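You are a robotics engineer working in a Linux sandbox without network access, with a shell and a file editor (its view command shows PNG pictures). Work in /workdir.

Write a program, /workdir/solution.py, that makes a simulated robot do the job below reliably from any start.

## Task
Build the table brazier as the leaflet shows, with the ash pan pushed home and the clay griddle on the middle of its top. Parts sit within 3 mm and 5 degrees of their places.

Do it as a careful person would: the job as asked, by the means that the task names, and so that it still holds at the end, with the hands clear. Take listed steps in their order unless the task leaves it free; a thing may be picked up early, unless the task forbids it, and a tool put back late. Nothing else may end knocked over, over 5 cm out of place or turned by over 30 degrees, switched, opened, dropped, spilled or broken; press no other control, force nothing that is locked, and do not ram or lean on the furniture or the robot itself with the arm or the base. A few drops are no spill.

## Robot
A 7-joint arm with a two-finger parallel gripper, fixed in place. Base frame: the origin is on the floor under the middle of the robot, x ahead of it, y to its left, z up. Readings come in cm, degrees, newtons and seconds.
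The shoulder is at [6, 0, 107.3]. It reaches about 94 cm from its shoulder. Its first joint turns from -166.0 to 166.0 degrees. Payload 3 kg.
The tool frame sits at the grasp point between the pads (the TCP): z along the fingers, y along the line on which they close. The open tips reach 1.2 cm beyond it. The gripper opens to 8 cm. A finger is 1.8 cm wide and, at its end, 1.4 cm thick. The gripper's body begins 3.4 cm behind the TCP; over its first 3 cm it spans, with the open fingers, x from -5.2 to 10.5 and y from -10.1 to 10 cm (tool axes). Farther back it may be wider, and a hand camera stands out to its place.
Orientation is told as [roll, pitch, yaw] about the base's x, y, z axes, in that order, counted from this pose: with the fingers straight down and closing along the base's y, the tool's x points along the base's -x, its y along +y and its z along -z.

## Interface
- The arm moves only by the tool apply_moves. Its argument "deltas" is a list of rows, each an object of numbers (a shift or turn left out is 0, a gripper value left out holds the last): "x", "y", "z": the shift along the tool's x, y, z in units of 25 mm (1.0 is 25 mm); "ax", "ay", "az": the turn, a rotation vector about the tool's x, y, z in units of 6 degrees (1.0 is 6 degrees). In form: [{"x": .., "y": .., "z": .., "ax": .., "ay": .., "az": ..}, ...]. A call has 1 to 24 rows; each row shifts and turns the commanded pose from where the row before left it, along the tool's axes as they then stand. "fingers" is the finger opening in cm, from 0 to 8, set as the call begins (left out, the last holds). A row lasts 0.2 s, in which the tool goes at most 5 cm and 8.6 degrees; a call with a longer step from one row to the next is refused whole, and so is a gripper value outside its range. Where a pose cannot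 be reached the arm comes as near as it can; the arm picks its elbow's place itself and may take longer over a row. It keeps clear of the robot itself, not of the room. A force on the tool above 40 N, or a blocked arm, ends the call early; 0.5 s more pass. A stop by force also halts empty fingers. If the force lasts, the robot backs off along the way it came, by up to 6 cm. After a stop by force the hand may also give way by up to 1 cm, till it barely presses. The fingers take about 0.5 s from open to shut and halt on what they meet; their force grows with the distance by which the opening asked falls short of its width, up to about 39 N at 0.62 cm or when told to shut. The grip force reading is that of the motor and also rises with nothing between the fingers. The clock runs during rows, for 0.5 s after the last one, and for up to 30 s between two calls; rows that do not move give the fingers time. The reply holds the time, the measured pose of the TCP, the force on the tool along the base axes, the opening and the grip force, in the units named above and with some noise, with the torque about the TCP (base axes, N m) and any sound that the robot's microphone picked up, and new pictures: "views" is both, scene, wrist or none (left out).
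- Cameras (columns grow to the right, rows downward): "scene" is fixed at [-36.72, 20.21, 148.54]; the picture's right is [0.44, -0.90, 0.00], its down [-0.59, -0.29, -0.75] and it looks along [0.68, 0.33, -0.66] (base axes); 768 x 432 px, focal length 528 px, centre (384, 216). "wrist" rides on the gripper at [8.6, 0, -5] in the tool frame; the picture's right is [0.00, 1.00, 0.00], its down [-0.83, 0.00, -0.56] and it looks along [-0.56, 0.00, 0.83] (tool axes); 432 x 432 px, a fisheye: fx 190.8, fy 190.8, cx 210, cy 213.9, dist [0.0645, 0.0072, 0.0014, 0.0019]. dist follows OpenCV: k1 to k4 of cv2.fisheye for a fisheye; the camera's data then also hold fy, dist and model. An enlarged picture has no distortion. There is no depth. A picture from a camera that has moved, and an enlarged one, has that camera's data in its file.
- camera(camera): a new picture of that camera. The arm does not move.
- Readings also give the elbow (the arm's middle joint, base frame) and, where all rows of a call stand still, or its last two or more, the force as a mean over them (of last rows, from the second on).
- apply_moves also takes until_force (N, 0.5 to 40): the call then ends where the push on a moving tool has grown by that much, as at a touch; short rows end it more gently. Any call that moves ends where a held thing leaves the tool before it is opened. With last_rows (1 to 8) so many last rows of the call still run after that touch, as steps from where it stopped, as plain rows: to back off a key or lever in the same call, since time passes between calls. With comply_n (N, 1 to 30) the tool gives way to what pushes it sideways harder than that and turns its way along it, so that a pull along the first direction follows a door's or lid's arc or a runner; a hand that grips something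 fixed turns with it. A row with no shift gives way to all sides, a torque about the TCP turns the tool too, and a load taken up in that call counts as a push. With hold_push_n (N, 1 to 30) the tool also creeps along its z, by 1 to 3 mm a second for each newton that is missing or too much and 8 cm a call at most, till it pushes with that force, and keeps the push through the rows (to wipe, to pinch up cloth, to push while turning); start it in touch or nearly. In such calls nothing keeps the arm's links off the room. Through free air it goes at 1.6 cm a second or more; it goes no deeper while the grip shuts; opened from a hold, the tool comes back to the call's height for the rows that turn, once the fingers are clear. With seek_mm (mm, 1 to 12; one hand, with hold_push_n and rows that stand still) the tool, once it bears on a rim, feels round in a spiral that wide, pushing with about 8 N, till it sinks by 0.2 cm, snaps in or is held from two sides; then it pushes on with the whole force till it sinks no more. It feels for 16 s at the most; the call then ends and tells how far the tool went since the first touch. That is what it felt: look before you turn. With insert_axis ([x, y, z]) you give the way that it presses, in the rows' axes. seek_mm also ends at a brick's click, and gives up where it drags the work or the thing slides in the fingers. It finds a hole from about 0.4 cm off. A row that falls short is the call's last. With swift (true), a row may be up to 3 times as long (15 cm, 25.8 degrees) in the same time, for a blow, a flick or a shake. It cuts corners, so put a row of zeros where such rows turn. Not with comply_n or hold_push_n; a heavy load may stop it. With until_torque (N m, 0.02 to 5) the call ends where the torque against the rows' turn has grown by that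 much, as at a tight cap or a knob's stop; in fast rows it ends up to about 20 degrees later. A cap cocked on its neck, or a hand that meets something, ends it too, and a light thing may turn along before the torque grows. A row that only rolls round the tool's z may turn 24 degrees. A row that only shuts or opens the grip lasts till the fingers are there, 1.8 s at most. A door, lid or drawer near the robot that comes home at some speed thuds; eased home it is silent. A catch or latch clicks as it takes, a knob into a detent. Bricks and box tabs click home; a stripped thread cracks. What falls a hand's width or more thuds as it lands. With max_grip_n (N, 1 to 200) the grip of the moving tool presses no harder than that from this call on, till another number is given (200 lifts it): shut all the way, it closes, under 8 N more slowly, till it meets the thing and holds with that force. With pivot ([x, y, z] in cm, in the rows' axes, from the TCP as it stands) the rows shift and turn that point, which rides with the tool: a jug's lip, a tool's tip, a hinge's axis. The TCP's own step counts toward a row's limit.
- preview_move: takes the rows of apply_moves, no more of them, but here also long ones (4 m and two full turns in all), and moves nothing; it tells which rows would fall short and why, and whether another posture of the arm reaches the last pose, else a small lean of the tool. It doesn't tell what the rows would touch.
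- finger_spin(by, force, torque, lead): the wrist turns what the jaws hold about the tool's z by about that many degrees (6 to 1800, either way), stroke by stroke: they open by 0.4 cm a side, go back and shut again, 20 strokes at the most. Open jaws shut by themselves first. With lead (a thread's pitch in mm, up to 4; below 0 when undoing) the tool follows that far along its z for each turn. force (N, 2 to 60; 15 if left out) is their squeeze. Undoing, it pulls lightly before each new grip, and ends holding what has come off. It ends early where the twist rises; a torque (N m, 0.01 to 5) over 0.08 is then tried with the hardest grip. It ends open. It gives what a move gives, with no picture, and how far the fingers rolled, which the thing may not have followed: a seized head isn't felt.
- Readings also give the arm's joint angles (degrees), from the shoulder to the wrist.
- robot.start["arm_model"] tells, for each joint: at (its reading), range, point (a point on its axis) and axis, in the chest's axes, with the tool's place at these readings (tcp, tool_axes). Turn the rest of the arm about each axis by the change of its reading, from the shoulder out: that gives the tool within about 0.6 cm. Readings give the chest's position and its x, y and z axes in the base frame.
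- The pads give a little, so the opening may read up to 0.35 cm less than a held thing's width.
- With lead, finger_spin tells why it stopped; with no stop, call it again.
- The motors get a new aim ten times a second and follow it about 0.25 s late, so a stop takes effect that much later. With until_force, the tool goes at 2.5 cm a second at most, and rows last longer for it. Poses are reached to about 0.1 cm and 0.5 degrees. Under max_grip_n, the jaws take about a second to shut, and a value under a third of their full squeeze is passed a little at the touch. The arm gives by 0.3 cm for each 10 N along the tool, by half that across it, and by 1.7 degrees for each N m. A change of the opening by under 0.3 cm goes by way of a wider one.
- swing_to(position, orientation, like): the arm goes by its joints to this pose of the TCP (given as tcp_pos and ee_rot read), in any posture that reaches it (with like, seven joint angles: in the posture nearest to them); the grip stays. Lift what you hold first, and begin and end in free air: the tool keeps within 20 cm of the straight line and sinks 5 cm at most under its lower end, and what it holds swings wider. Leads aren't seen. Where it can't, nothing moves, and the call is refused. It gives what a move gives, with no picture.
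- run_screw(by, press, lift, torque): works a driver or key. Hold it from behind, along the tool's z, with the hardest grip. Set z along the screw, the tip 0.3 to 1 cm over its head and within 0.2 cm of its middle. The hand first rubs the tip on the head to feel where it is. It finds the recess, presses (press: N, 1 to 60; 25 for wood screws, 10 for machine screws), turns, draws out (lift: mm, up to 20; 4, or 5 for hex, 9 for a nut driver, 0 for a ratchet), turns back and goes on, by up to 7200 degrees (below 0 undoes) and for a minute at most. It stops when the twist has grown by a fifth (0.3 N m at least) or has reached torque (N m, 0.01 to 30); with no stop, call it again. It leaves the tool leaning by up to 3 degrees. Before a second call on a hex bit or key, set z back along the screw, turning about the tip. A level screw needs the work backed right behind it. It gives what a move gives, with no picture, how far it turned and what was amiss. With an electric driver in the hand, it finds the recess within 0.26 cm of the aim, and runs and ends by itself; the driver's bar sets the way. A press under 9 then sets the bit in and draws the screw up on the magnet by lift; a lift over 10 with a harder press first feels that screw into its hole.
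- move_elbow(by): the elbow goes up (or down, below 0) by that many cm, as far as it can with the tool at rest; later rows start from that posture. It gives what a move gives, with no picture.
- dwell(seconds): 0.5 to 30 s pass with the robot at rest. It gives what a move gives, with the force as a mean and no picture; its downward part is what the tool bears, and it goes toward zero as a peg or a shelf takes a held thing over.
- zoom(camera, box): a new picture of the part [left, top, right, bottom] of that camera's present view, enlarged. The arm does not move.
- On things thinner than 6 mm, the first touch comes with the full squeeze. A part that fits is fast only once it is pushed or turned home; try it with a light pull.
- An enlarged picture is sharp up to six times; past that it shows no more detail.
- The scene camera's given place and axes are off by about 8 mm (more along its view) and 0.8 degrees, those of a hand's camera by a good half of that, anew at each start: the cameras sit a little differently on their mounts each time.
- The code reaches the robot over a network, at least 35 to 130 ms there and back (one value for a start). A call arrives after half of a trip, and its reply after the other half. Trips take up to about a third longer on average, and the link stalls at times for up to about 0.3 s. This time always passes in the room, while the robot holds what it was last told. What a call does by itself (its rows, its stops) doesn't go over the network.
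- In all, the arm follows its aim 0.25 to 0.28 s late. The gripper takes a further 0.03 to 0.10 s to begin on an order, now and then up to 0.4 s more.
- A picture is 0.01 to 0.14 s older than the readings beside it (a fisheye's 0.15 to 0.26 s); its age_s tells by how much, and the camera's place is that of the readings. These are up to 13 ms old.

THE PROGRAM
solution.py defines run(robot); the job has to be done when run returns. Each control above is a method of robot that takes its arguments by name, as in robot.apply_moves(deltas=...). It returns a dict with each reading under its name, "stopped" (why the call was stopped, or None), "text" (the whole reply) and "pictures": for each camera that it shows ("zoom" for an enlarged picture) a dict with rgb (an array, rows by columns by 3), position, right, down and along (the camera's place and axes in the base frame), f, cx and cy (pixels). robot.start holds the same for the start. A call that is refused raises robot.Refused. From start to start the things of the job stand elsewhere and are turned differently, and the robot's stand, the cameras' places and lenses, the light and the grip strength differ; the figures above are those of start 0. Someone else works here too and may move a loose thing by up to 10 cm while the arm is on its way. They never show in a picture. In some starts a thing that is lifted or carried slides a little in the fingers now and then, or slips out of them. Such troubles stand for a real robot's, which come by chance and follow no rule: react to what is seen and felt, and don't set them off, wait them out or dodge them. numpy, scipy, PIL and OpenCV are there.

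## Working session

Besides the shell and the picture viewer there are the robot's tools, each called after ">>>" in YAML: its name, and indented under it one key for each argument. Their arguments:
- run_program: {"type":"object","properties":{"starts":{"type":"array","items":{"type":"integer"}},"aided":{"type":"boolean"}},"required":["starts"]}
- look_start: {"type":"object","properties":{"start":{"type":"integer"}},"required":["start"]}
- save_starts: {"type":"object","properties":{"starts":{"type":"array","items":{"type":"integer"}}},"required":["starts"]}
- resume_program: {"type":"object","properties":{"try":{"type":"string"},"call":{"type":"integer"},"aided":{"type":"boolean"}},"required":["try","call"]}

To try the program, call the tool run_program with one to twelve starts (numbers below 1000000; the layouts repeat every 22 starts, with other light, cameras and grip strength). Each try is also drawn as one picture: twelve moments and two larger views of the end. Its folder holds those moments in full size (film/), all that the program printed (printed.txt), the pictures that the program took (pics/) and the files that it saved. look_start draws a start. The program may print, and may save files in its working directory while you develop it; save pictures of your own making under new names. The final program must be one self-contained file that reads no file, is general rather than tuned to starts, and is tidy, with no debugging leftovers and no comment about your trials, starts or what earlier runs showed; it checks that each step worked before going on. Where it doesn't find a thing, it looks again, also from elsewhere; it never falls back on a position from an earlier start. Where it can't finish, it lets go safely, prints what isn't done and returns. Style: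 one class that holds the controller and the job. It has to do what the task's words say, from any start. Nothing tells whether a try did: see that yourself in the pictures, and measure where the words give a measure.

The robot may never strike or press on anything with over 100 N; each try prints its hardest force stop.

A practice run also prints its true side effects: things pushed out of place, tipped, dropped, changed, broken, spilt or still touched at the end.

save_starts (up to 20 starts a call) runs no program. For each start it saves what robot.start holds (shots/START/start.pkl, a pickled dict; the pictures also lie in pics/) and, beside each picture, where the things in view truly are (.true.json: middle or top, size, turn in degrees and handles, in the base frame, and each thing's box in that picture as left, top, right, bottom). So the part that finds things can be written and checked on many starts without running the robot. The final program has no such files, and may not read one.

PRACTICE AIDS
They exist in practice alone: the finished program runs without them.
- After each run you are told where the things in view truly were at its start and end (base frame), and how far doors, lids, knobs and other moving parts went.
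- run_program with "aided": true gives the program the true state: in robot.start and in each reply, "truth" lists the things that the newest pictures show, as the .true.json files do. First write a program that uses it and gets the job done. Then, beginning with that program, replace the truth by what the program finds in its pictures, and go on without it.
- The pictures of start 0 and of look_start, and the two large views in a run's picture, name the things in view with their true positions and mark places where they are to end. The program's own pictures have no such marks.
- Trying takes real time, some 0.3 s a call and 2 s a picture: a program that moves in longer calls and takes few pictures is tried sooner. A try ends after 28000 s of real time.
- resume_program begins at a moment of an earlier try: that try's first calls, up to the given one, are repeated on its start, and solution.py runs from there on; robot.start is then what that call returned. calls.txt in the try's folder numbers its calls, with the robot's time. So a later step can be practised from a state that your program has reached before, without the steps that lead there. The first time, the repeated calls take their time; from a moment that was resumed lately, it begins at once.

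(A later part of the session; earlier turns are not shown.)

```bash
cd /workdir; cat src/k_handle*; cat src/l_job*
```

```text
    # ------------------------------------------------------------ handling

    def come_to(self, item, grip, views):
        """Brings the hand above its place at an item, and looks once more. Gives the rest of the way."""
        self.attempts.append(item.pose @ grip.pose)
        self.travel(approach(grip, item.pose)[0], fingers=float(grip.opening))
        if not self.remeasure(item, views + self.look(points_of(item))):
            raise RuntimeError(f"the {item.kind} is no longer where it was")
        self.attempts[-1] = item.pose @ grip.pose
        return approach(grip, item.pose)[1:]

    def take(self, item, grip, views):
        """Grips an item and lifts it clear."""
        near, goal = self.come_to(item, grip, views)
        free = self.glide(near, until_force=6) and self.step(goal[:3, 3] - self.tool()[:3, 3], 0.4, until_force=5)
        if not free and gap(self.tool(), goal)[0] > 0.35:
            raise RuntimeError(f"the hand met something on the way to the {item.kind}")
        if grip.feel:
            self.glide(goal @ shift(z=grip.feel), 0.1, until_force=3)
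        if grip.scoop:
            goal, self.dropped = item.pose @ grip.scoop[-1], item
            self.send(paced([self.tool()] + [item.pose @ pose for pose in grip.scoop], 0.3, 3), until_force=10)
            for opening in np.arange(grip.opening - 1.2, 0.6, -1.2):
                self.rest(fingers=float(opening))
        self.rest(4, fingers=0.0)
        if self.reply["stopped"]:      # a jolt has halted the fingers
            self.rest(4, fingers=0.0)
        if not max(0.3 * grip.width, grip.width - 0.5) < self.reply["grip_width"] < grip.width + 0.3:
            raise RuntimeError(f"the fingers did not get the {item.kind}")
        off = inverse(goal) @ self.tool()
        kept = np.r_[off[:3, 3], rotation_vector(off)] * (1, 0, 1, 0, 1, 0)
        height = ENTRIES[item.kind] + 1.2 if self.on_base(item) else 3
        rise = [item.pose @ pose for pose in grip.rise]
        unsure = item.fallen or grip.width > 0.5
        become(item, thing(item.kind, item.pose))
        self.held, self.dropped, item.grip, item.source = item, None, grip, self.tool()
        item.in_hand = inverse(grip.carried @ nudge(kept))
        risen = not rise or self.send(paced([self.tool()] + rise, 0.4, 3), until_force=15)
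        if not (risen and self.step(height * Z, 0.5, until_force=15)):
            raise RuntimeError(f"the {item.kind} did not come free")
        self.rest(3)
        if item.kind.endswith("wall") and -self.reply.get("mean force", self.reply["ft_force"])[2] > WALL_WEIGHT + 1:
            raise RuntimeError(f"something came up with the {item.kind}")
        if unsure:
            self.sight(over_base=False)
            if (item.in_hand @ grip.carried)[2, 3] > 0.8:
                raise RuntimeError(f"the {item.kind} has slid towards the finger tips")

    def on_base(self, item):
        return np.abs(carry(inverse(self.base.pose), middle(item))[:2]).max() < 7.5

    def servo(self, pose, tolerance=0.045):
        """Brings the held item to a pose, correcting until its lowest points are there."""
        item = self.held
        points = item.part.points[item.part.points[:, 2] < item.part.points[:, 2].min() + 0.05]
        slack = tolerance * np.array([3 if item.kind.endswith("wall") else 1, 1, 3])
        for attempt in range(7):
            error = (carry(inverse(pose) @ item.pose, points) - points).mean(0)
            if gap(pose, item.pose)[1] > 0.35 + 0.05 * attempt:
                self.glide(pose @ inverse(item.in_hand), 0.4, until_force=6)
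            elif np.any(np.abs(error) > slack):
                self.step(-pose[:3, :3] @ np.where(np.abs(error) > 0.2, error, 0.65 * error), 0.4, until_force=6)
            else:
                break

    def sweep(self, way):
        """Draws the held wall across the tops of the posts, bearing on them lightly. Tells whether it sank in."""
        item, rim = self.held, self.held.pose[2, 3]
        for _ in range(4):
            self.bear([shift(*length * way) @ self.tool() for length in (0.04, 0.08, 0.12)], 2)
            if item.pose[2, 3] < rim - 0.16:
                return True
        return False

    def enter(self, place):
        """Brings the held item's lower edge in between the posts or over the pins, feeling for the way."""
        item = self.held
        wall, aslant = item.kind.endswith("wall"), item.grip.aslant
        first, enough = 0.4 if aslant else 0.65, 1.4 if wall else 0.42

        def depth():
            return mouth[2, 3] - item.pose[2, 3]

        for number, offset in enumerate(trials(item.kind)):
            if wall or number < 2 or number % 3 == 0:
                self.sight()
            mouth = shift(z=ENTRIES[item.kind]) @ self.base.pose @ place
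            lean = np.clip(slant(item.pose[:3, 2]), HANG, 24) * aslant      # a weak grip lets it sag
            self.servo(shift(z=0.4) @ mouth @ offset @ turn(X, lean))
            self.step((depth() - first) * Z, 0.08, until_force=3)
            if wall and depth() < first - 0.2 and self.sweep(-mouth[:3, 1]) and depth() < first:
                self.step((depth() - first) * Z, 0.08, until_force=3)
            for force in (4, 6, 8) if aslant and depth() > 0.2 else ():
                upright = shift(*item.pose[:3, 3] - mouth[:3, 3] - 0.3 * Z) @ mouth
                poses = [pose @ inverse(item.in_hand) for pose in between(item.pose, upright, 0.1, 1.5)]
                if self.send(poses, until_force=force):
                    break
            for _ in range(3):
                if wall and 0.15 < depth() < enough and not self.step((depth() - enough - 0.2) * Z, 0.15, until_force=4):
                    self.bear([self.tool()] * 4, 4, comply_n=1.5)
            if depth() > enough:
                return
            self.step(max(depth() + 0.45, 0.8) * Z)
        raise RuntimeError(f"the {item.kind} does not go in")

    def feed(self, place):
        """Brings the held ash pan through the notch and in between the rails, trying to either side if it catches."""
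        item = self.held
        self.sight()
        start, _, inside = way_home(item.kind, self.base.pose @ place)

        def short():
            return (inside - item.pose)[:3, 3] @ inside[:3, 1]

        for x in (0, 0, 0.15, -0.15, 0.3, -0.3):
            self.servo(start @ shift(x), 0.06)
            if self.step(short() * inside[:3, 1], 0.3, until_force=5):
                return
            start = inside @ shift(y=-short() - 0.5)
        raise RuntimeError("the ash pan does not go through the notch")

    def sink(self, level):
        """Lowers the held item till it rests. Tells whether it does so at about this height."""
        item, stalls = self.held, 0
        while stalls < 3:
            above = item.pose[2, 3] - level
            if above > 0.7 and not self.step(-(above - 0.45) * Z, 0.4, until_force=6):
                self.rest(4, comply_n=1.5)
            elif not self.step(-(item.pose[2, 3] - level + 0.5) * Z, 0.1, until_force=4) and item.pose[2, 3] < level + 0.35:
                return True
            stalls += item.pose[2, 3] - level > above - 0.4 or item.pose[2, 3] < level
        return False

    def let_go(self):
        item, self.held = self.held, None
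        self.rest(3, fingers=float(item.grip.release))
        back = self.tool() @ shift(z=-(2.2 if item.grip.short else 0.8))
        self.send([back] + between(back, shift(z=5) @ back, 1.5, 6), until_force=10)

    def fit_in(self, place):
        """Brings the held item to its place on the base and lets go."""
        item = self.held
        self.travel(way_home(item.kind, self.base.pose @ place)[0] @ turn(X, HANG * item.grip.aslant) @ inverse(item.in_hand))
        if item.kind == "ash pan":
            self.feed(place)
            place = place @ shift(y=-PAN_SHORT)
        elif item.kind == "griddle":
            self.sight()
            self.servo(shift(z=0.5) @ self.base.pose @ place)
        else:
            self.enter(place)
        level = (self.base.pose @ place)[2, 3]
        if item.grip.short:
            self.step((level + item.grip.short - item.pose[2, 3]) * Z, 0.3, until_force=5)
        rests = not item.grip.short and self.sink(level)
        if not rests and not item.kind.endswith("wall"):
            raise RuntimeError(f"the {item.kind} does not come to rest where it should")
        self.let_go()
        if item.pose[2, 3] < level + 1:
            item.pose, item.placed = self.base.pose @ place, True
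        else:
            self.dropped = item

    def put_down(self, pose):
        """Sets the held item down on the table or on the rack."""
        item = self.held
        self.travel(shift(z=3) @ pose @ inverse(item.in_hand))
        self.sink(pose[2, 3])
        self.let_go()
        become(item, thing(item.kind, pose, item.kind.endswith("wall")))

    def put_back(self):
        """Lowers the held item where it was taken, or else where it is, till it touches, and lets go."""
        item = self.held
        try:
            if self.on_base(item):
                self.step(max(self.level() + PIN_TOP + 0.5 - item.pose[2, 3], 0) * Z, 0.5, until_force=15)
            self.travel(shift(z=4) @ item.source)
            self.servo(shift(z=4) @ item.source @ item.in_hand)
        except RuntimeError as mishap:
            print(mishap)
        if self.held:
            self.step((self.level() - lowest(blocks_of([item])) - 0.3) * Z, 0.3, until_force=4)
            self.let_go()
            self.dropped = item

    def push_home(self, pan):
        """Pushes the ash pan in with the shut fingers until it stops."""
        home = self.base.pose @ PLACES[pan.kind]
        short = -carry(inverse(home), pan.pose[:3, 3])[1]
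        chains = [[shift(z=z) @ home @ shift(y=-y) @ push for y, z in ((short + 1, 3), (short + 1, 0), (0, 0))]
                  for push in pushes()]
        above, start, end = chains[np.argmax(self.ease(chains, 0, blocks_of(self.others(pan))))]
        self.travel(above, fingers=0.0)
        if not self.glide(start, 0.8, until_force=6):
            raise RuntimeError("the hand met something on the way to the ash pan's knob")
        for _ in range(4):
            short = (end - self.tool())[:3, 3] @ home[:3, 1]
            if short < 0.9 or self.step(home[:3, 1] * (short - 0.8), 0.3, until_force=6):
                self.step(home[:3, 1] * 1.3, 0.08, until_force=4)
                break
        pan.pose = home @ shift(y=min(0, (self.tool() - end)[:3, 3] @ home[:3, 1]))
        self.step(-2 * home[:3, 1] + Z)

    def slide(self, item, press, offset, views):
        """Slides an item with the shut fingers, bearing on it or pushing it from the side."""
        _, goal = self.come_to(item, Record(**{**vars(press), "pose": inverse(item.pose) @ press.pose}), views)
        if not self.glide(shift(z=0.6 * (press.way is None)) @ goal, 0.8, until_force=5):
            raise RuntimeError(f"the hand met something on the way to the {item.kind}")
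        if press.way is not None:
            self.step(0.6 * press.way, 0.3, until_force=6)
        elif self.step(-(1.1 + 2.5 * item.fallen) * Z, 0.1, until_force=4) or self.tool()[2, 3] > goal[2, 3] + 0.4:
            raise RuntimeError(f"the fingers did not come to bear on the {item.kind}")
        start = self.tool()
        if press.way is None:
            self.bear([start] * 3, 7)
            level = self.tool()[2, 3]
            for pose in between(start, shift(*offset) @ start, 3.2, 6):
                self.bear(between(self.tool(), shift(z=self.tool()[2, 3] - pose[2, 3]) @ pose, 0.4, 6), 7)
                if self.tool()[2, 3] < level - 0.8:      # the fingers have slipped off
                    break
        else:
            self.step(offset, 0.4, until_force=6)
        item.pose = shift(*(self.tool()[:2, 3] - start[:2, 3])) @ item.pose
        if press.way is not None:
            self.step(-0.7 * press.way)
        self.step(4 * Z, 1.0, until_force=10)

    # ------------------------------------------------------------ the job

    def offset(self, item, place):
        """How far an item is from a place; sixteen degrees count for a centimetre."""
        goals = [thing(item.kind, self.base.pose @ place @ twin) for twin in SYMMETRY[item.kind]]
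        return min(max(np.linalg.norm(middle(item) - middle(goal)), gap(goal.pose, item.pose)[1] / 16) for goal in goals)

    def at_home(self, item, place):
        return self.offset(item, place) < TOLERANCES.get(item.kind, 0.3)

    def in_the_way(self, item, place):
        return clearance(blocks_of([item]), blocks_of([thing(item.kind, self.base.pose @ place)])) < 0.1

    def slides(self, item):
        """The ways in which an item may be slid: pushed lengthwise as it leans (True) or borne on (False)."""
        if not item.kind.endswith("wall"):
            return [False] * (item.kind in ("grate", "ash pan") and not self.on_base(item))
        handle_up = item.kind == "handle wall" and item.pose[2, 1] > 0.9
        return [True] * bool(item.fallen and abs(item.pose[2, 1]) < 0.985 and not handle_up) + [False] * bool(lies_flat(item))

    def advance(self, item, place, views):
        """Takes an item to its place, or else to where it can be taken from."""
        if item.kind == "ash pan" and item.placed:
            return self.push_home(item)
        goals = [place]
        if place is WALL_PLACES["right"]:      # the other side may serve for the time being
            if any(self.in_the_way(other, place) for other in self.others(item) if other.kind == item.kind):
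                goals = [] if item.placed else [WALL_PLACES["left"]]
            elif lies(item):
                goals.append(WALL_PLACES["left"])
        options = [self.fittings(item, [goal]) for goal in goals]
        for need, sideways in ((0.7, False), (0.3, False), (0.3, True), (0.1, True), (0.02, True))[item.fallen:]:
            usable = [[grip for grip in grips if grip.merit > need and (sideways or grip.feel or not grip.short)] for grips in options]
            for grips in filter(None, usable):
                grip = self.best_grip(item, grips, need)
                if grip:
                    self.take(item, grip, views)
                    return self.fit_in(grip.place)
            grips = sum(usable, [])
            for leans in self.slides(item) if grips else ():
                slide = self.slide_for(item, grips, need, leans)
                if slide:
                    return self.slide(item, *slide, views)
            stopover = grips and self.stopover_for(item, grips, need)
            if stopover:
                self.take(item, stopover[0], views)
                return self.put_down(stopover[1])
        for need, leans in product((0.5, 0.1), self.slides(item)):
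            slide = lifts_for(item) and self.slide_for(item, lifts_for(item), need, leans)
            if slide:
                return self.slide(item, *slide, views)
        self.stuck = item
        raise RuntimeError(f"the hand cannot get at the {item.kind}")

    def choose(self, kind, place):
        """The item of this kind to work on next: one that is begun or in the way, else the one that is easiest to take."""
        def waiting():
            return [item for item in self.things if item.kind == kind]

        def trouble(item):
            merit = self.holds(item, [item.pose], grips_for(item)).max()
            return (item is self.stuck,
                    2 * lies(item) - 4 * item.placed - 8 * self.in_the_way(item, place) - np.clip(merit, -0.5, 1))

        if not waiting():
            self.survey([])
        if not waiting():
            self.dropped = thing(kind, self.base.pose @ place)
            raise RuntimeError(f"the {kind} is nowhere to be seen")
        return min(waiting(), key=trouble)

    def recover(self):
        """Frees the hand after a mishap."""
        try:
            if self.held:
                self.put_back()
            else:
                self.step(4 * Z, 0.8, until_force=10, fingers=min(8.0, self.reply["grip_width"] + 1.5))
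        except self.troubles as mishap:
            print(mishap)

    def work_on(self, kind, place):
        """Looks at a part of this kind and takes it a step nearer to its place. Tells whether it sits there already."""
        self.untwist()
        if self.dropped:
            self.find_again()
        item = self.choose(kind, place)
        views = self.locate(item, place)
        self.ground = footprint(self.ground, self.things)
        if not self.at_home(item, place):
            self.advance(item, place, views)
            self.stuck = None
            return False
        self.base.part, self.things = joined(self.base.part, item.part, place), self.others(item)
        self.done.append(kind)
        return True

    def take_stock(self):
        self.survey(self.calibrate())
        self.ground = footprint([], self.things)
        return True

    def persist(self, work, *details):
        """Repeats a piece of work till it tells of success, or the same mishap keeps coming. Tells which it was."""
        mishaps = []
        for _ in range(ROUNDS):
            try:
                if work(*details):
                    return True
            except self.troubles as mishap:
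                print(mishap)
                mishaps.append(str(mishap))
                self.recover()
                if mishaps.count(mishaps[-1]) == PATIENCE:
                    break
        return False

    def build(self):
        if not (self.persist(self.take_stock) and all(self.persist(self.work_on, *step) for step in STEPS)):
            print("Not done:", ", ".join(kind for kind, _ in STEPS[len(self.done):]))


def run(robot):
    Builder(robot).build()
```

```bash
cd /workdir; cat src/h_move*; cat src/i_look*
```

```text
# ---------------------------------------------------------------- the job

KIT = ("pot frame", "griddle", "draught wall", "handle wall", "handle wall", "pierced wall", "rack", "grate",
       "ash pan")
TOLERANCES = {"ash pan": 0.22, "griddle": 0.2, "grate": 0.8}      # the grate is dark, and its walls keep it in place
SEARCH_STANCES = (((26, 0, 85), (26, -70, 60), (26, 70, 60)), ((34, 0, 55), (32, -120, 70), (32, 120, 70), (36, 30, 80)))
ROUNDS, PATIENCE = 16, 5                       # tries at a step: in all, and with one and the same mishap
TABLE_GUESS = 74.0
INLAND = 17.0                                  # the front wall, raised at the table's edge, could fall over it


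class Builder:
    """Holds the robot and what is known of the table, and does the job."""

    def __init__(self, robot):
        self.robot, self.reply = robot, robot.start
        self.troubles = (RuntimeError, ValueError, LookupError, cv2.error, robot.Refused)
        self.arm = arm_from(robot.start)
        self.bias = np.eye(4)
        self.lenses = {"wrist": np.eye(4), "scene": np.eye(4)}
        self.gains = {"wrist": np.ones(3), "scene": np.ones(3)}
        self.things, self.done, self.attempts, self.mirages, self.ground = [], [], [], [], []
        self.base = self.held = self.dropped = self.stuck = None
        self.table = thing("table", shift(0, -99, TABLE_GUESS))

    # ------------------------------------------------------------ moving

    def reading(self):
        pose = shift(*self.reply["tcp_pos"])
        pose[:3, :3] = Rotation.from_euler("xyz", self.reply["ee_rot"], degrees=True).as_matrix()
        return pose @ DOWN

    def tool(self):
        return self.reading() @ self.bias

    def joints(self):
        return np.radians(self.reply["joint angles"])

    def level(self):
        return self.table.pose[2, 3]

    def others(self, *left_out):
        return [item for item in self.things if item is not self.held and all(item is not x for x in left_out)]

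    def send(self, poses, **options):
        """Takes the tool through these poses, a row each. Tells whether nothing stopped it."""
        rows = []
        for before, after in zip([self.tool()] + poses, poses):
            step = inverse(before) @ after
            values = np.r_[step[:3, 3] / 2.5, np.degrees(rotation_vector(step)) / 6]
            rows.append(dict(zip(("x", "y", "z", "ax", "ay", "az"), map(float, values))))
        for first in range(0, len(rows), 24):
            self.reply = self.robot.apply_moves(deltas=rows[first:first + 24], **options)
            if self.reply["stopped"]:
                break
        if self.held:
            item = self.held
            item.pose = self.tool() @ item.in_hand
            if "left the tool" in (self.reply["stopped"] or "") or self.reply["grip_width"] < 0.3 * item.grip.width:
                self.held, self.dropped = None, item
                raise RuntimeError(f"the {item.kind} slipped out of the fingers")
        return not self.reply["stopped"]

    def glide(self, goal, pace=1.5, **options):
        """A straight move at `pace` cm a row."""
        return self.send(between(self.tool(), goal, pace, 4 * pace if pace < 1.5 else 6), **options)

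    def step(self, offset, pace=1.5, **options):
        """A straight move by an offset, with no turn."""
        return self.glide(shift(*offset) @ self.tool(), pace, **options)

    def bear(self, poses, force, **options):
        """Takes the tool through these poses while it keeps pressing down with this force."""
        return self.send(poses, hold_push_n=force, insert_axis=(-self.tool()[2, :3]).tolist(), **options)

    def rest(self, rows=1, **options):
        self.reply = self.robot.apply_moves(deltas=[{"x": 0.0}] * rows, **options)

    def hand_room(self, tool, opening, obstacles):
        """The least gap between the hand and the obstacles or the table, which the fingers may come close to."""
        hand, table = blocks_at(tool, hand_boxes(opening)), blocks_of([self.table])
        body = clearance(hand[:len(HAND)], np.r_[obstacles, table])
        return body if body < -3 else min(body, clearance(hand[len(HAND):], obstacles), clearance(hand[len(HAND):], table) + 0.6)

    def arm_room(self, joints, obstacles, load=None):
        """The least gap between the wrist, with the blocks of its load, and the obstacles or the table."""
        solid = np.r_[obstacles, blocks_of([self.table])]
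        return min(clearance(wrist_blocks(self.arm, joints), solid) - 0.5, 4 if load is None else clearance(load, solid))

    def ease(self, chains, openings, obstacles):
        """For chains of tool poses: how well the robot fits in at the worst of each; it does above 0.3."""
        merits = np.full(len(chains), 1.5)
        for n, opening in enumerate(np.broadcast_to(openings, len(chains))):
            for tool in chains[n][::-1]:
                if merits[n] > 0:
                    merits[n] = min(merits[n], self.hand_room(tool, opening, obstacles))
        stops = [(n, tool) for n in np.flatnonzero(merits > 0) for tool in chains[n]]
        if stops:
            owners, (joints, slack) = [n for n, _ in stops], postures(self.arm, [tool for _, tool in stops])
            np.minimum.at(merits, owners, slack / 12)
            for n, angles in zip(owners, joints):
                if merits[n] > 0:
                    merits[n] = min(merits[n], self.arm_room(angles, obstacles))
        return merits

    def load(self, tool):
        """The blocks of what the hand holds, as it sits there and as it may come to hang."""
        item = self.held
        return item and np.concatenate([blocks_at(tool @ seat, item.part.boxes)
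                                        for seat in (item.in_hand, inverse(item.grip.carried))])

    def inland(self, poses):
        """The poses, moved back so that the load does not hang near the table's edge."""
        walked, centre = lengths(poses), carry(inverse(self.tool()), middle(self.held))
        depths = np.array([carry(inverse(self.table.pose) @ pose, centre)[1] for pose in poses])
        back = np.min([INLAND - depths, 2 * walked, 0.6 * (walked[-1] - walked)], 0)
        return [shift(*max(amount, 0) * self.table.pose[:3, 1]) @ pose for amount, pose in zip(back, poses)]

    def ways(self, goal):
        """Ways to a goal (up, across by the joints, down) as poses and rough joint angles.

        The lowest come first, and before all those that do not tip the load to and fro.
        """
        start = self.tool()
        outer = np.array([self.joints(), postures(self.arm, goal)[0][0]])
        low, high = sorted((start[2, 3], goal[2, 3]))
        rises = sorted(product((0, 1.5, 3, 6, 9, 13, 18, 24), (0, 5)), key=sum)
        heights = [(low, 0)] + [(high + rise, inward) for rise, inward in rises]
        for steady, (top, inward) in product((True, False) if self.held else (False,), heights):
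            ends, inner = [start, goal], outer.copy()
            for n, pose in enumerate(ends):
                lift = max(top - pose[2, 3], 0) * Z - inward * outward(self.arm, pose)
                raised = [shift(*share * lift) @ pose for share in (1, 0.75, 0.5, 0.25)]
                angles, slack = postures(self.arm, raised, outer[n])
                if lift.any() and slack.max() > 2:
                    ends[n], inner[n] = raised[np.argmax(slack > 2)], angles[np.argmax(slack > 2)]
            across = np.linspace(*inner, int(np.degrees(np.ptp(inner, axis=0).max()) / 4) + 3)[1:-1]
            arc = [ends[0], *forward(self.arm, across)[0], ends[1]]
            arc = steadied(arc) if steady else arc
            slope = 1.5 * np.minimum(lengths(arc), lengths(arc[::-1])[::-1])
            arc = [shift(z=np.clip(top - pose[2, 3], 0, most)) @ pose for pose, most in zip(arc, slope)]
            up, down = [start] + between(start, ends[0], 2, 9), between(ends[1], goal, 3, 9)
            poses = up + arc[1:] + down
            joints = np.r_[np.linspace(outer[0], inner[0], len(up)), across, np.linspace(inner[1], outer[1], len(down) + 1)]
            if self.held and self.held.kind == "draught wall":
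                yield self.inland(poses), joints
                if top < high + 5:
                    continue
            yield poses, joints

    def route(self, goal):
        """The first way to a goal that keeps clear, or else the least bad one, and its merit."""
        obstacles, best = blocks_of(self.others()), (-9, None)
        for poses, seeds in self.ways(goal):
            joints, slack = postures(self.arm, poses, seeds)
            gaps = [min(self.hand_room(pose, self.reply["grip_width"], obstacles), self.arm_room(angles, obstacles, self.load(pose)))
                    for pose, angles in zip(poses, joints)]
            wanted = [min(min(gaps[end], 0.6) + aside(pose, poses[end]) / 4 for end in (0, -1)) for pose in poses]
            lacking = np.maximum(np.minimum(wanted, 2) - gaps, 0)
            strained = np.any(slack[3:] < 0) or np.degrees(np.abs(np.diff(joints, axis=0)).max()) > 45
            merit = -lacking.max() - lacking.sum() / 30 - 0.7 * strained
            best = max(best, (merit, poses), key=lambda way: way[0])
            if merit > -0.25:
                break
        return best

    def travel(self, goal, **options):
        merit, poses = self.route(goal)
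        if merit < -3:
            raise RuntimeError("there is no free way for the arm")
        if merit < -0.8:
            options["until_force"] = 5
        if not self.send(paced(poses, *((2.5, 6) if self.held else (4, 8))), **options):
            raise RuntimeError(f"the arm was stopped on its way ({self.reply['stopped']})")
        distance, angle = gap(self.tool(), goal)
        if distance > 1.5 or angle > 4:
            raise RuntimeError("the arm did not arrive")
        self.raise_elbow()

    def raise_elbow(self):
        """Brings the elbow back up, if it has drifted aside on the way."""
        joints, _ = postures(self.arm, self.tool())
        lacking = forward(self.arm, joints)[1][0, 3, 2] - self.reply["elbow"][2]
        if 25 < np.degrees(abs(self.joints()[2] - joints[0, 2])) < 90 and lacking > 0.5:
            self.reply = self.robot.move_elbow(by=float(lacking))

    def aloft(self, bearing, radius):
        """The tool pose, high over all things, at this bearing and distance from the shoulder."""
        return shift(*self.arm.points[0]) @ turn(Z, bearing) @ shift(radius, 0, 5) @ DOWN

    def untwist(self):
        """Takes the empty arm up into free air and unwinds it there, if its upper arm has wound itself round."""
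        if abs(self.joints()[2]) > np.radians(80):
            pose = self.aloft(heading(outward(self.arm, self.base.pose)), 48)
            self.send(paced(self.route(pose)[1], 3, 8), until_force=10)
            if gap(self.tool(), pose)[0] < 5:
                self.reply = self.robot.swing_to(position=self.reply["tcp_pos"], orientation=self.reply["ee_rot"],
                                                 like=np.degrees(postures(self.arm, pose)[0][0]).tolist())

    # ------------------------------------------------------------ looking

    def view_of(self, picture, name):
        seat = shift(*picture["position"])
        seat[:3, :3] = Rotation.from_matrix(np.c_[picture["right"], picture["down"], picture["along"]]).as_matrix()
        if name == "wrist":
            self.bias = inverse(self.reading()) @ seat @ inverse(CAMERA_MOUNT)
        boxes = hand_boxes(self.reply["grip_width"])
        rgb = cv2.GaussianBlur((picture["rgb"] * self.gains[name]).astype(np.float32), (0, 0), 0.7)
        return Record(rgb=rgb, name=name, seat=seat, f=picture["f"], cx=picture["cx"], cy=picture["cy"], dist=picture.get("dist"),
                      cone=np.cos(np.radians(61)), camera=seat @ self.lenses[name],
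                      hand=(self.tool(), np.delete(boxes, [3, 4], 0) if name == "wrist" else boxes))

    def first_view(self, name):
        return self.view_of(self.robot.start["pictures"][name], name)

    def balance(self, view, patch):
        """Takes out a camera's colour cast by a grey patch, whose pose is given."""
        points = carry(inverse(view.camera) @ patch, list(product(np.linspace(-1, 1, 9), np.linspace(-4, 4, 17), [0])))
        logs = np.median(np.log(sample(view.rgb, project(view, points)[None])[0] + 6), 0)
        self.gains[view.name] *= np.exp(np.clip(NEUTRAL - logs + logs[1], -0.15, 0.15))

    def enlarge(self, view, points):
        """An enlargement round these points, as a list of one view or none."""
        local = carry(inverse(view.camera), points)
        pixels = project(view, local)
        pixels = pixels[in_picture(view, local, pixels, 0)]
        if len(pixels) < 2:
            return []
        size = np.array(view.rgb.shape[1::-1])
        half = np.clip(np.ptp(pixels, axis=0).max() / 2 + 10, 36, 160)
        centre = np.clip((pixels.min(0) + pixels.max(0)) / 2, half, size - half)
        box = [int(value) for value in np.r_[centre - half, centre + half]]
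        return [self.view_of(self.robot.zoom(camera=view.name, box=box)["pictures"]["zoom"], view.name)]

    def look(self, *targets):
        """The hand camera's view, and an enlargement of each set of points."""
        self.rest(views="wrist")
        view = self.view_of(self.reply["pictures"]["wrist"], "wrist")
        return [view] + [close for points in targets for close in self.enlarge(view, points)]

    def stance(self, target, distance, azimuth, elevation):
        """The tool pose from which the hand camera sees a point well clear of the fingers."""
        bearing = heading(target - self.arm.points[0]) + azimuth
        return (shift(*target) @ turn(Z, bearing) @ turn(Y, elevation - 65) @ DOWN @ turn(Y, -25)
                @ shift(z=-distance) @ turn(Y, 25) @ shift(*-CAMERA_MOUNT[:3, 3]))

    def look_round(self, target, stances, *targets):
        """Views of a point from those of the stances that the arm can take."""
        views = []
        for stance in stances:
            pose = self.stance(target, *stance)
            if self.ease([[pose]], 8, blocks_of(self.others()))[0] > 0.7:
                self.travel(pose)
                views += self.look(*targets)
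        return views

    def find_base(self):
        scene = self.robot.start["pictures"]["scene"]
        aim = scene["position"] + np.multiply(scene["along"], (TABLE_GUESS - scene["position"][2]) / scene["along"][2])
        first = self.first_view("wrist")
        self.balance(first, first.seat @ inverse(CAMERA_MOUNT) @ shift(2.3, 0, -5) @ turn(Y, 90))      # the hand's own body
        for swing, radius in ((0, 50), (-25, 55), (25, 45), (-55, 50), (55, 50)):
            self.travel(self.aloft(heading(aim - self.arm.points[0]) + swing, radius), fingers=8.0)
            views = self.look()
            base = search(views, "base", np.r_[self.tool()[:2, 3], TABLE_GUESS], 28, [])
            if base and base.score > SURE["base"]:
                return base, views
        raise RuntimeError("the base is nowhere to be seen")

    def calibrate(self):
        """Measures the base, and with it how the cameras sit. Gives the views that it took."""
        self.base, views = self.find_base()
        base = self.base
        for view in views[0], self.first_view("scene"):
            self.balance(view, base.pose @ shift(z=FLOOR))
        leaflet = thing("leaflet", base.pose @ LEAFLET)
        self.things = [base, leaflet]
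        stances = ((23, 80, 62), (22, 0, 85), (26, 0, 48), (23, -80, 62))
        views += self.look_round(carry(base.pose, (0, 0, 7)), stances, points_of(base))
        base.pose, lens = fit(views[1:], base.part, base.pose, (2, 2, 2, 0, 0, 10), ROUGH + FINE, [],
                              lens_freedom=(0.5, 0.5, 0.5, 1, 1, 1))
        self.lenses["wrist"] = lens
        for view in views:
            view.camera = view.seat @ lens
        if support(views[1:], base.part, base.pose, [])[0] < SURE["base"]:
            raise RuntimeError("the base could not be measured")
        self.table = table_edge([view for view in views[1:] if view.dist is not None], base, screens_of([base]))
        leaflet.pose, _ = fit(views, leaflet.part, base.pose @ LEAFLET, (2, 2, 0.1, 3, 0.1, 3), (2.5, 2) + ROUGH,
                              screens_of([base]))
        return views

    def missing(self):
        kinds = list(KIT)
        for kind in self.done + [item.kind for item in self.things]:
            if kind in kinds:
                kinds.remove(kind)
        return kinds

    def on_table(self, item):
        return carry(inverse(self.table.pose), middle(item))[1] > -1 and lowest(blocks_of([item])) > self.level() - 1

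    def spot(self, views, centre, radius, strictness):
        """Adds those of the missing parts that the views show."""
        wide = [view for view in views if view.dist is not None]
        for kind in self.missing() if wide else ():
            item = search(wide, kind, centre, radius, self.others())
            if item and item.score > strictness * convincing(item) and self.on_table(item):
                self.things.append(item)

    def survey(self, views):
        """Looks over the table until the whole kit is found."""
        rounds = ((((20, 2), (30, -45, 75)), ((32, 8), (34, 0, 60)), ((20, 4), (31, 45, 68))),
                  (((-20, 3), (32, 0, 75)), ((18, -3), (26, 0, 88)), ((36, 0), (30, -30, 72)), ((22, 12), (30, 20, 65))),
                  (((-22, 8), (28, 40, 65)), ((0, 12), (27, -60, 75)), ((20, -4), (27, -70, 60)), ((38, 0), (28, 40, 65))))
        for spots, strictness in zip(rounds, (1, 0.9, 0.7)):
            if self.missing():
                for (x, y), stance in spots:
                    views = views + self.look_round(carry(self.base.pose, (x, y, 0)), [stance])
                self.spot(views, carry(self.base.pose, (10, 3, 0)), 45, strictness)

    def viewpoint(self, item, tried):
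        """The stance that shows most of an item, and from a side that was not yet tried."""
        target, points = middle(item), points_of(item)[::7]
        options = [self.stance(target, distance, azimuth, elevation) for distance in (20, 26)
                   for azimuth in range(-90, 91, 30) for elevation in (45, 60, 75)]
        merits = np.minimum(self.ease([[pose] for pose in options], 8, blocks_of(self.others())), 1.4)
        for n, pose in enumerate(options):
            eye = carry(pose, CAMERA_MOUNT[:3, 3])
            seen = 1 - hidden(points, eye, screens_of(self.others(item))).mean()
            fresh = min([np.linalg.norm(unit(eye - target) - unit(old - target)) for old in tried] + [0.6])
            facing = min(abs(unit(eye - target) @ item.pose[:3, 1]), 0.4) if item.kind.endswith("wall") else 0
            merits[n] += 3 * (seen + fresh + facing) - np.linalg.norm(eye - target) / 20 - 9 * (merits[n] < 0.6)
        return options[int(np.argmax(merits))]

    def remeasure(self, item, views, radius=0):
        """Corrects an item's pose from fresh views, searching this far round it too. Tells whether it was found."""
        others = self.others(item)
        screens, guesses = screens_of(others), [item]
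        if item.kind == "grate" and not item.placed:
            guesses += [thing(item.kind, item.pose @ slot, item.fallen) for slot in NEXT_SLOTS[1:]]
        if radius:
            guesses += filter(None, [search(views, item.kind, np.r_[middle(item)[:2], self.level()], radius, others)])
        fits = [settled(views, guess, ROUGH[2:] + FINE[3:], screens) for guess in guesses]
        fits[0] = rocked(views, fits[0], screens)
        found = max(fits, key=lambda fitted: fitted.score + 0.04 * (fitted is fits[0]))
        if lies(found) and (item.lost_at is not None or found is not fits[0]):      # its two faces look much the same
            flipped = [settled(views, thing(item.kind, pose, True), ROUGH[2:] + FINE[3:], screens)
                       for pose in twins(thing(item.kind, found.pose, True))[1:]]
            found = max([found] + flipped, key=lambda fitted: fitted.score - 0.04 * (fitted is not found))
        latest = settled([view for view in views if np.array_equal(view.seat, views[-1].seat)], found, (), screens)
        faint = 0.4 if item.kind == "pierced wall" and not item.fallen else 0.8
        if found.score < convincing(found) or latest.count > 40 and latest.score < faint * convincing(found):
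            return False
        become(item, found)
        return True

    def locate(self, item, place):
        """Looks at an item and corrects its pose. Gives the views.

        What has fallen, or was put on the base and seems out of place, is looked at from a second side.
        """
        views, tried = [], []
        for _ in range(4):
            before = middle(item)
            self.travel(self.viewpoint(item, tried))
            views += self.look(points_of(item))
            tried.append(views[-1].camera[:3, 3])
            if np.linalg.norm(middle(item) - middle(self.base)) < 22:
                self.follow_base(views)
            if item.fallen and len(tried) < 2:
                continue
            if not self.remeasure(item, views, 0 if item.placed and len(tried) < 2 else 14):
                views = views[-2:]
            elif np.linalg.norm(middle(item) - before) > 4:
                tried = []
            elif len(tried) > 1 or not item.placed or self.offset(item, place) > 1.5 or self.at_home(item, place):
                for other in filter(lies, self.others(item)):
                    if np.linalg.norm(middle(other) - middle(item)) < 15:
                        self.remeasure(other, views)
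                item.lost_at, self.mirages = None, []
                return views
        self.dropped = item
        raise RuntimeError(f"the {item.kind} is not where it was")

    def find_again(self):
        """Looks round for the item that has fallen or is lost, however it may lie now, and at what it may have moved.

        Where an earlier find proved false, the search begins once more at the place where the item was lost.
        """
        item, self.dropped = self.dropped, None
        self.things, views, best = self.others(item), [], None
        if item.lost_at is not None:
            self.mirages.append(middle(item))
        centre = np.r_[middle(item)[:2], self.level()] if item.lost_at is None else item.lost_at
        centre = centre + max(4 - carry(inverse(self.table.pose), centre)[1], 0) * self.table.pose[:3, 1]

        def credit(fitted):
            refuted = sum(np.linalg.norm(middle(fitted) - mirage) < 2 for mirage in self.mirages)
            remote = max(np.linalg.norm(middle(fitted)[:2] - centre[:2]) - 10, 0)
            return fitted.score - 0.05 * fitted.fallen - 0.1 * refuted - remote / 100

        for stances, radius in zip(SEARCH_STANCES, (14, 24)):
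            views += self.look_round(centre + 5 * Z, stances)
            if not views:
                continue
            self.follow_base(views)
            others = self.others()
            found = [search(views, item.kind, centre, radius, others), search_fallen(views, item.kind, centre, radius, others)]
            for place in (place for kind, place in STEPS[len(self.done):][:2] if kind == item.kind):
                pose = self.base.pose @ place @ shift(y=-PAN_SHORT * (item.kind == "ash pan"))
                found.append(settled(views, thing(item.kind, pose, placed=True), ROUGH[1:] + FINE[3:], screens_of(others)))
            found = [fitted for fitted in found if fitted and self.on_table(fitted) and fitted.score > convincing(fitted)]
            best = max(found, key=credit, default=None)
            if best and (credit(best) > convincing(best) + 0.05 or radius > 20):
                best.lost_at = centre
                self.things.append(best)
                break
        for other in self.others(self.base, best) if views else ():
            if np.linalg.norm(middle(other) - centre) < 24 and other.kind in KIT:
                self.remeasure(other, views)

    def from_afar(self, item):
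        """The fixed camera's view of an item, trued up on the base, as a list of one view or none."""
        base = self.base
        points = np.r_[points_of(item), points_of(base)]
        views = self.enlarge(self.first_view("scene"), np.r_[points + 2 * Z, points - 2 * Z])
        views = [view for view in views if true_up(view, base, screens_of(self.things, base))]
        for view in views:
            self.lenses["scene"] = inverse(view.seat) @ view.camera
        return views

    def follow_base(self, views):
        """Corrects the pose of the base, and of all that is built on it."""
        base, screens = self.base, screens_of(self.things, self.base)
        latest = [view for view in views if view.dist is not None][-1:]
        pose, _ = fit(views, base.part, base.pose, (0.3, 0.3, 0.03, 0, 0, 1), ROUGH[3:] + FINE[3:], screens)
        share, count = support(latest, base.part, pose, screens)
        if share < 0.4 and count > 150:
            rough = [fit(latest, base.part, base.pose @ shift(x, y), FLAT, (2.5, 2) + ROUGH + FINE[4:], screens)[0]
                     for x, y in product(np.arange(-9, 10, 3), repeat=2)]
            shares = [support(latest, base.part, guess, screens)[0] for guess in rough]
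            if max(shares) > max(share + 0.15, 0.45):
                pose = rough[np.argmax(shares)]
        moved = pose @ inverse(base.pose)
        for item in self.things:
            if item.placed or item is base:
                item.pose = moved @ item.pose

    def sight(self, over_base=True):
        """Measures how the held item sits in the fingers, and the base in the same pictures."""
        item, tool = self.held, self.tool()
        posts = points_of(self.base)[self.base.part.points[:, 2] > POST_TOP - 0.2]
        views = self.look(np.r_[points_of(item), posts]) if over_base else self.look()
        tool = self.tool()
        item.pose = tool @ item.in_hand
        if over_base:
            self.follow_base(views)
            views += self.from_afar(item)
        item.pose = in_fingers(views, item, tool @ shift(z=PAD), screens_of(self.things, item))
        item.in_hand = inverse(tool) @ item.pose
        return views
```

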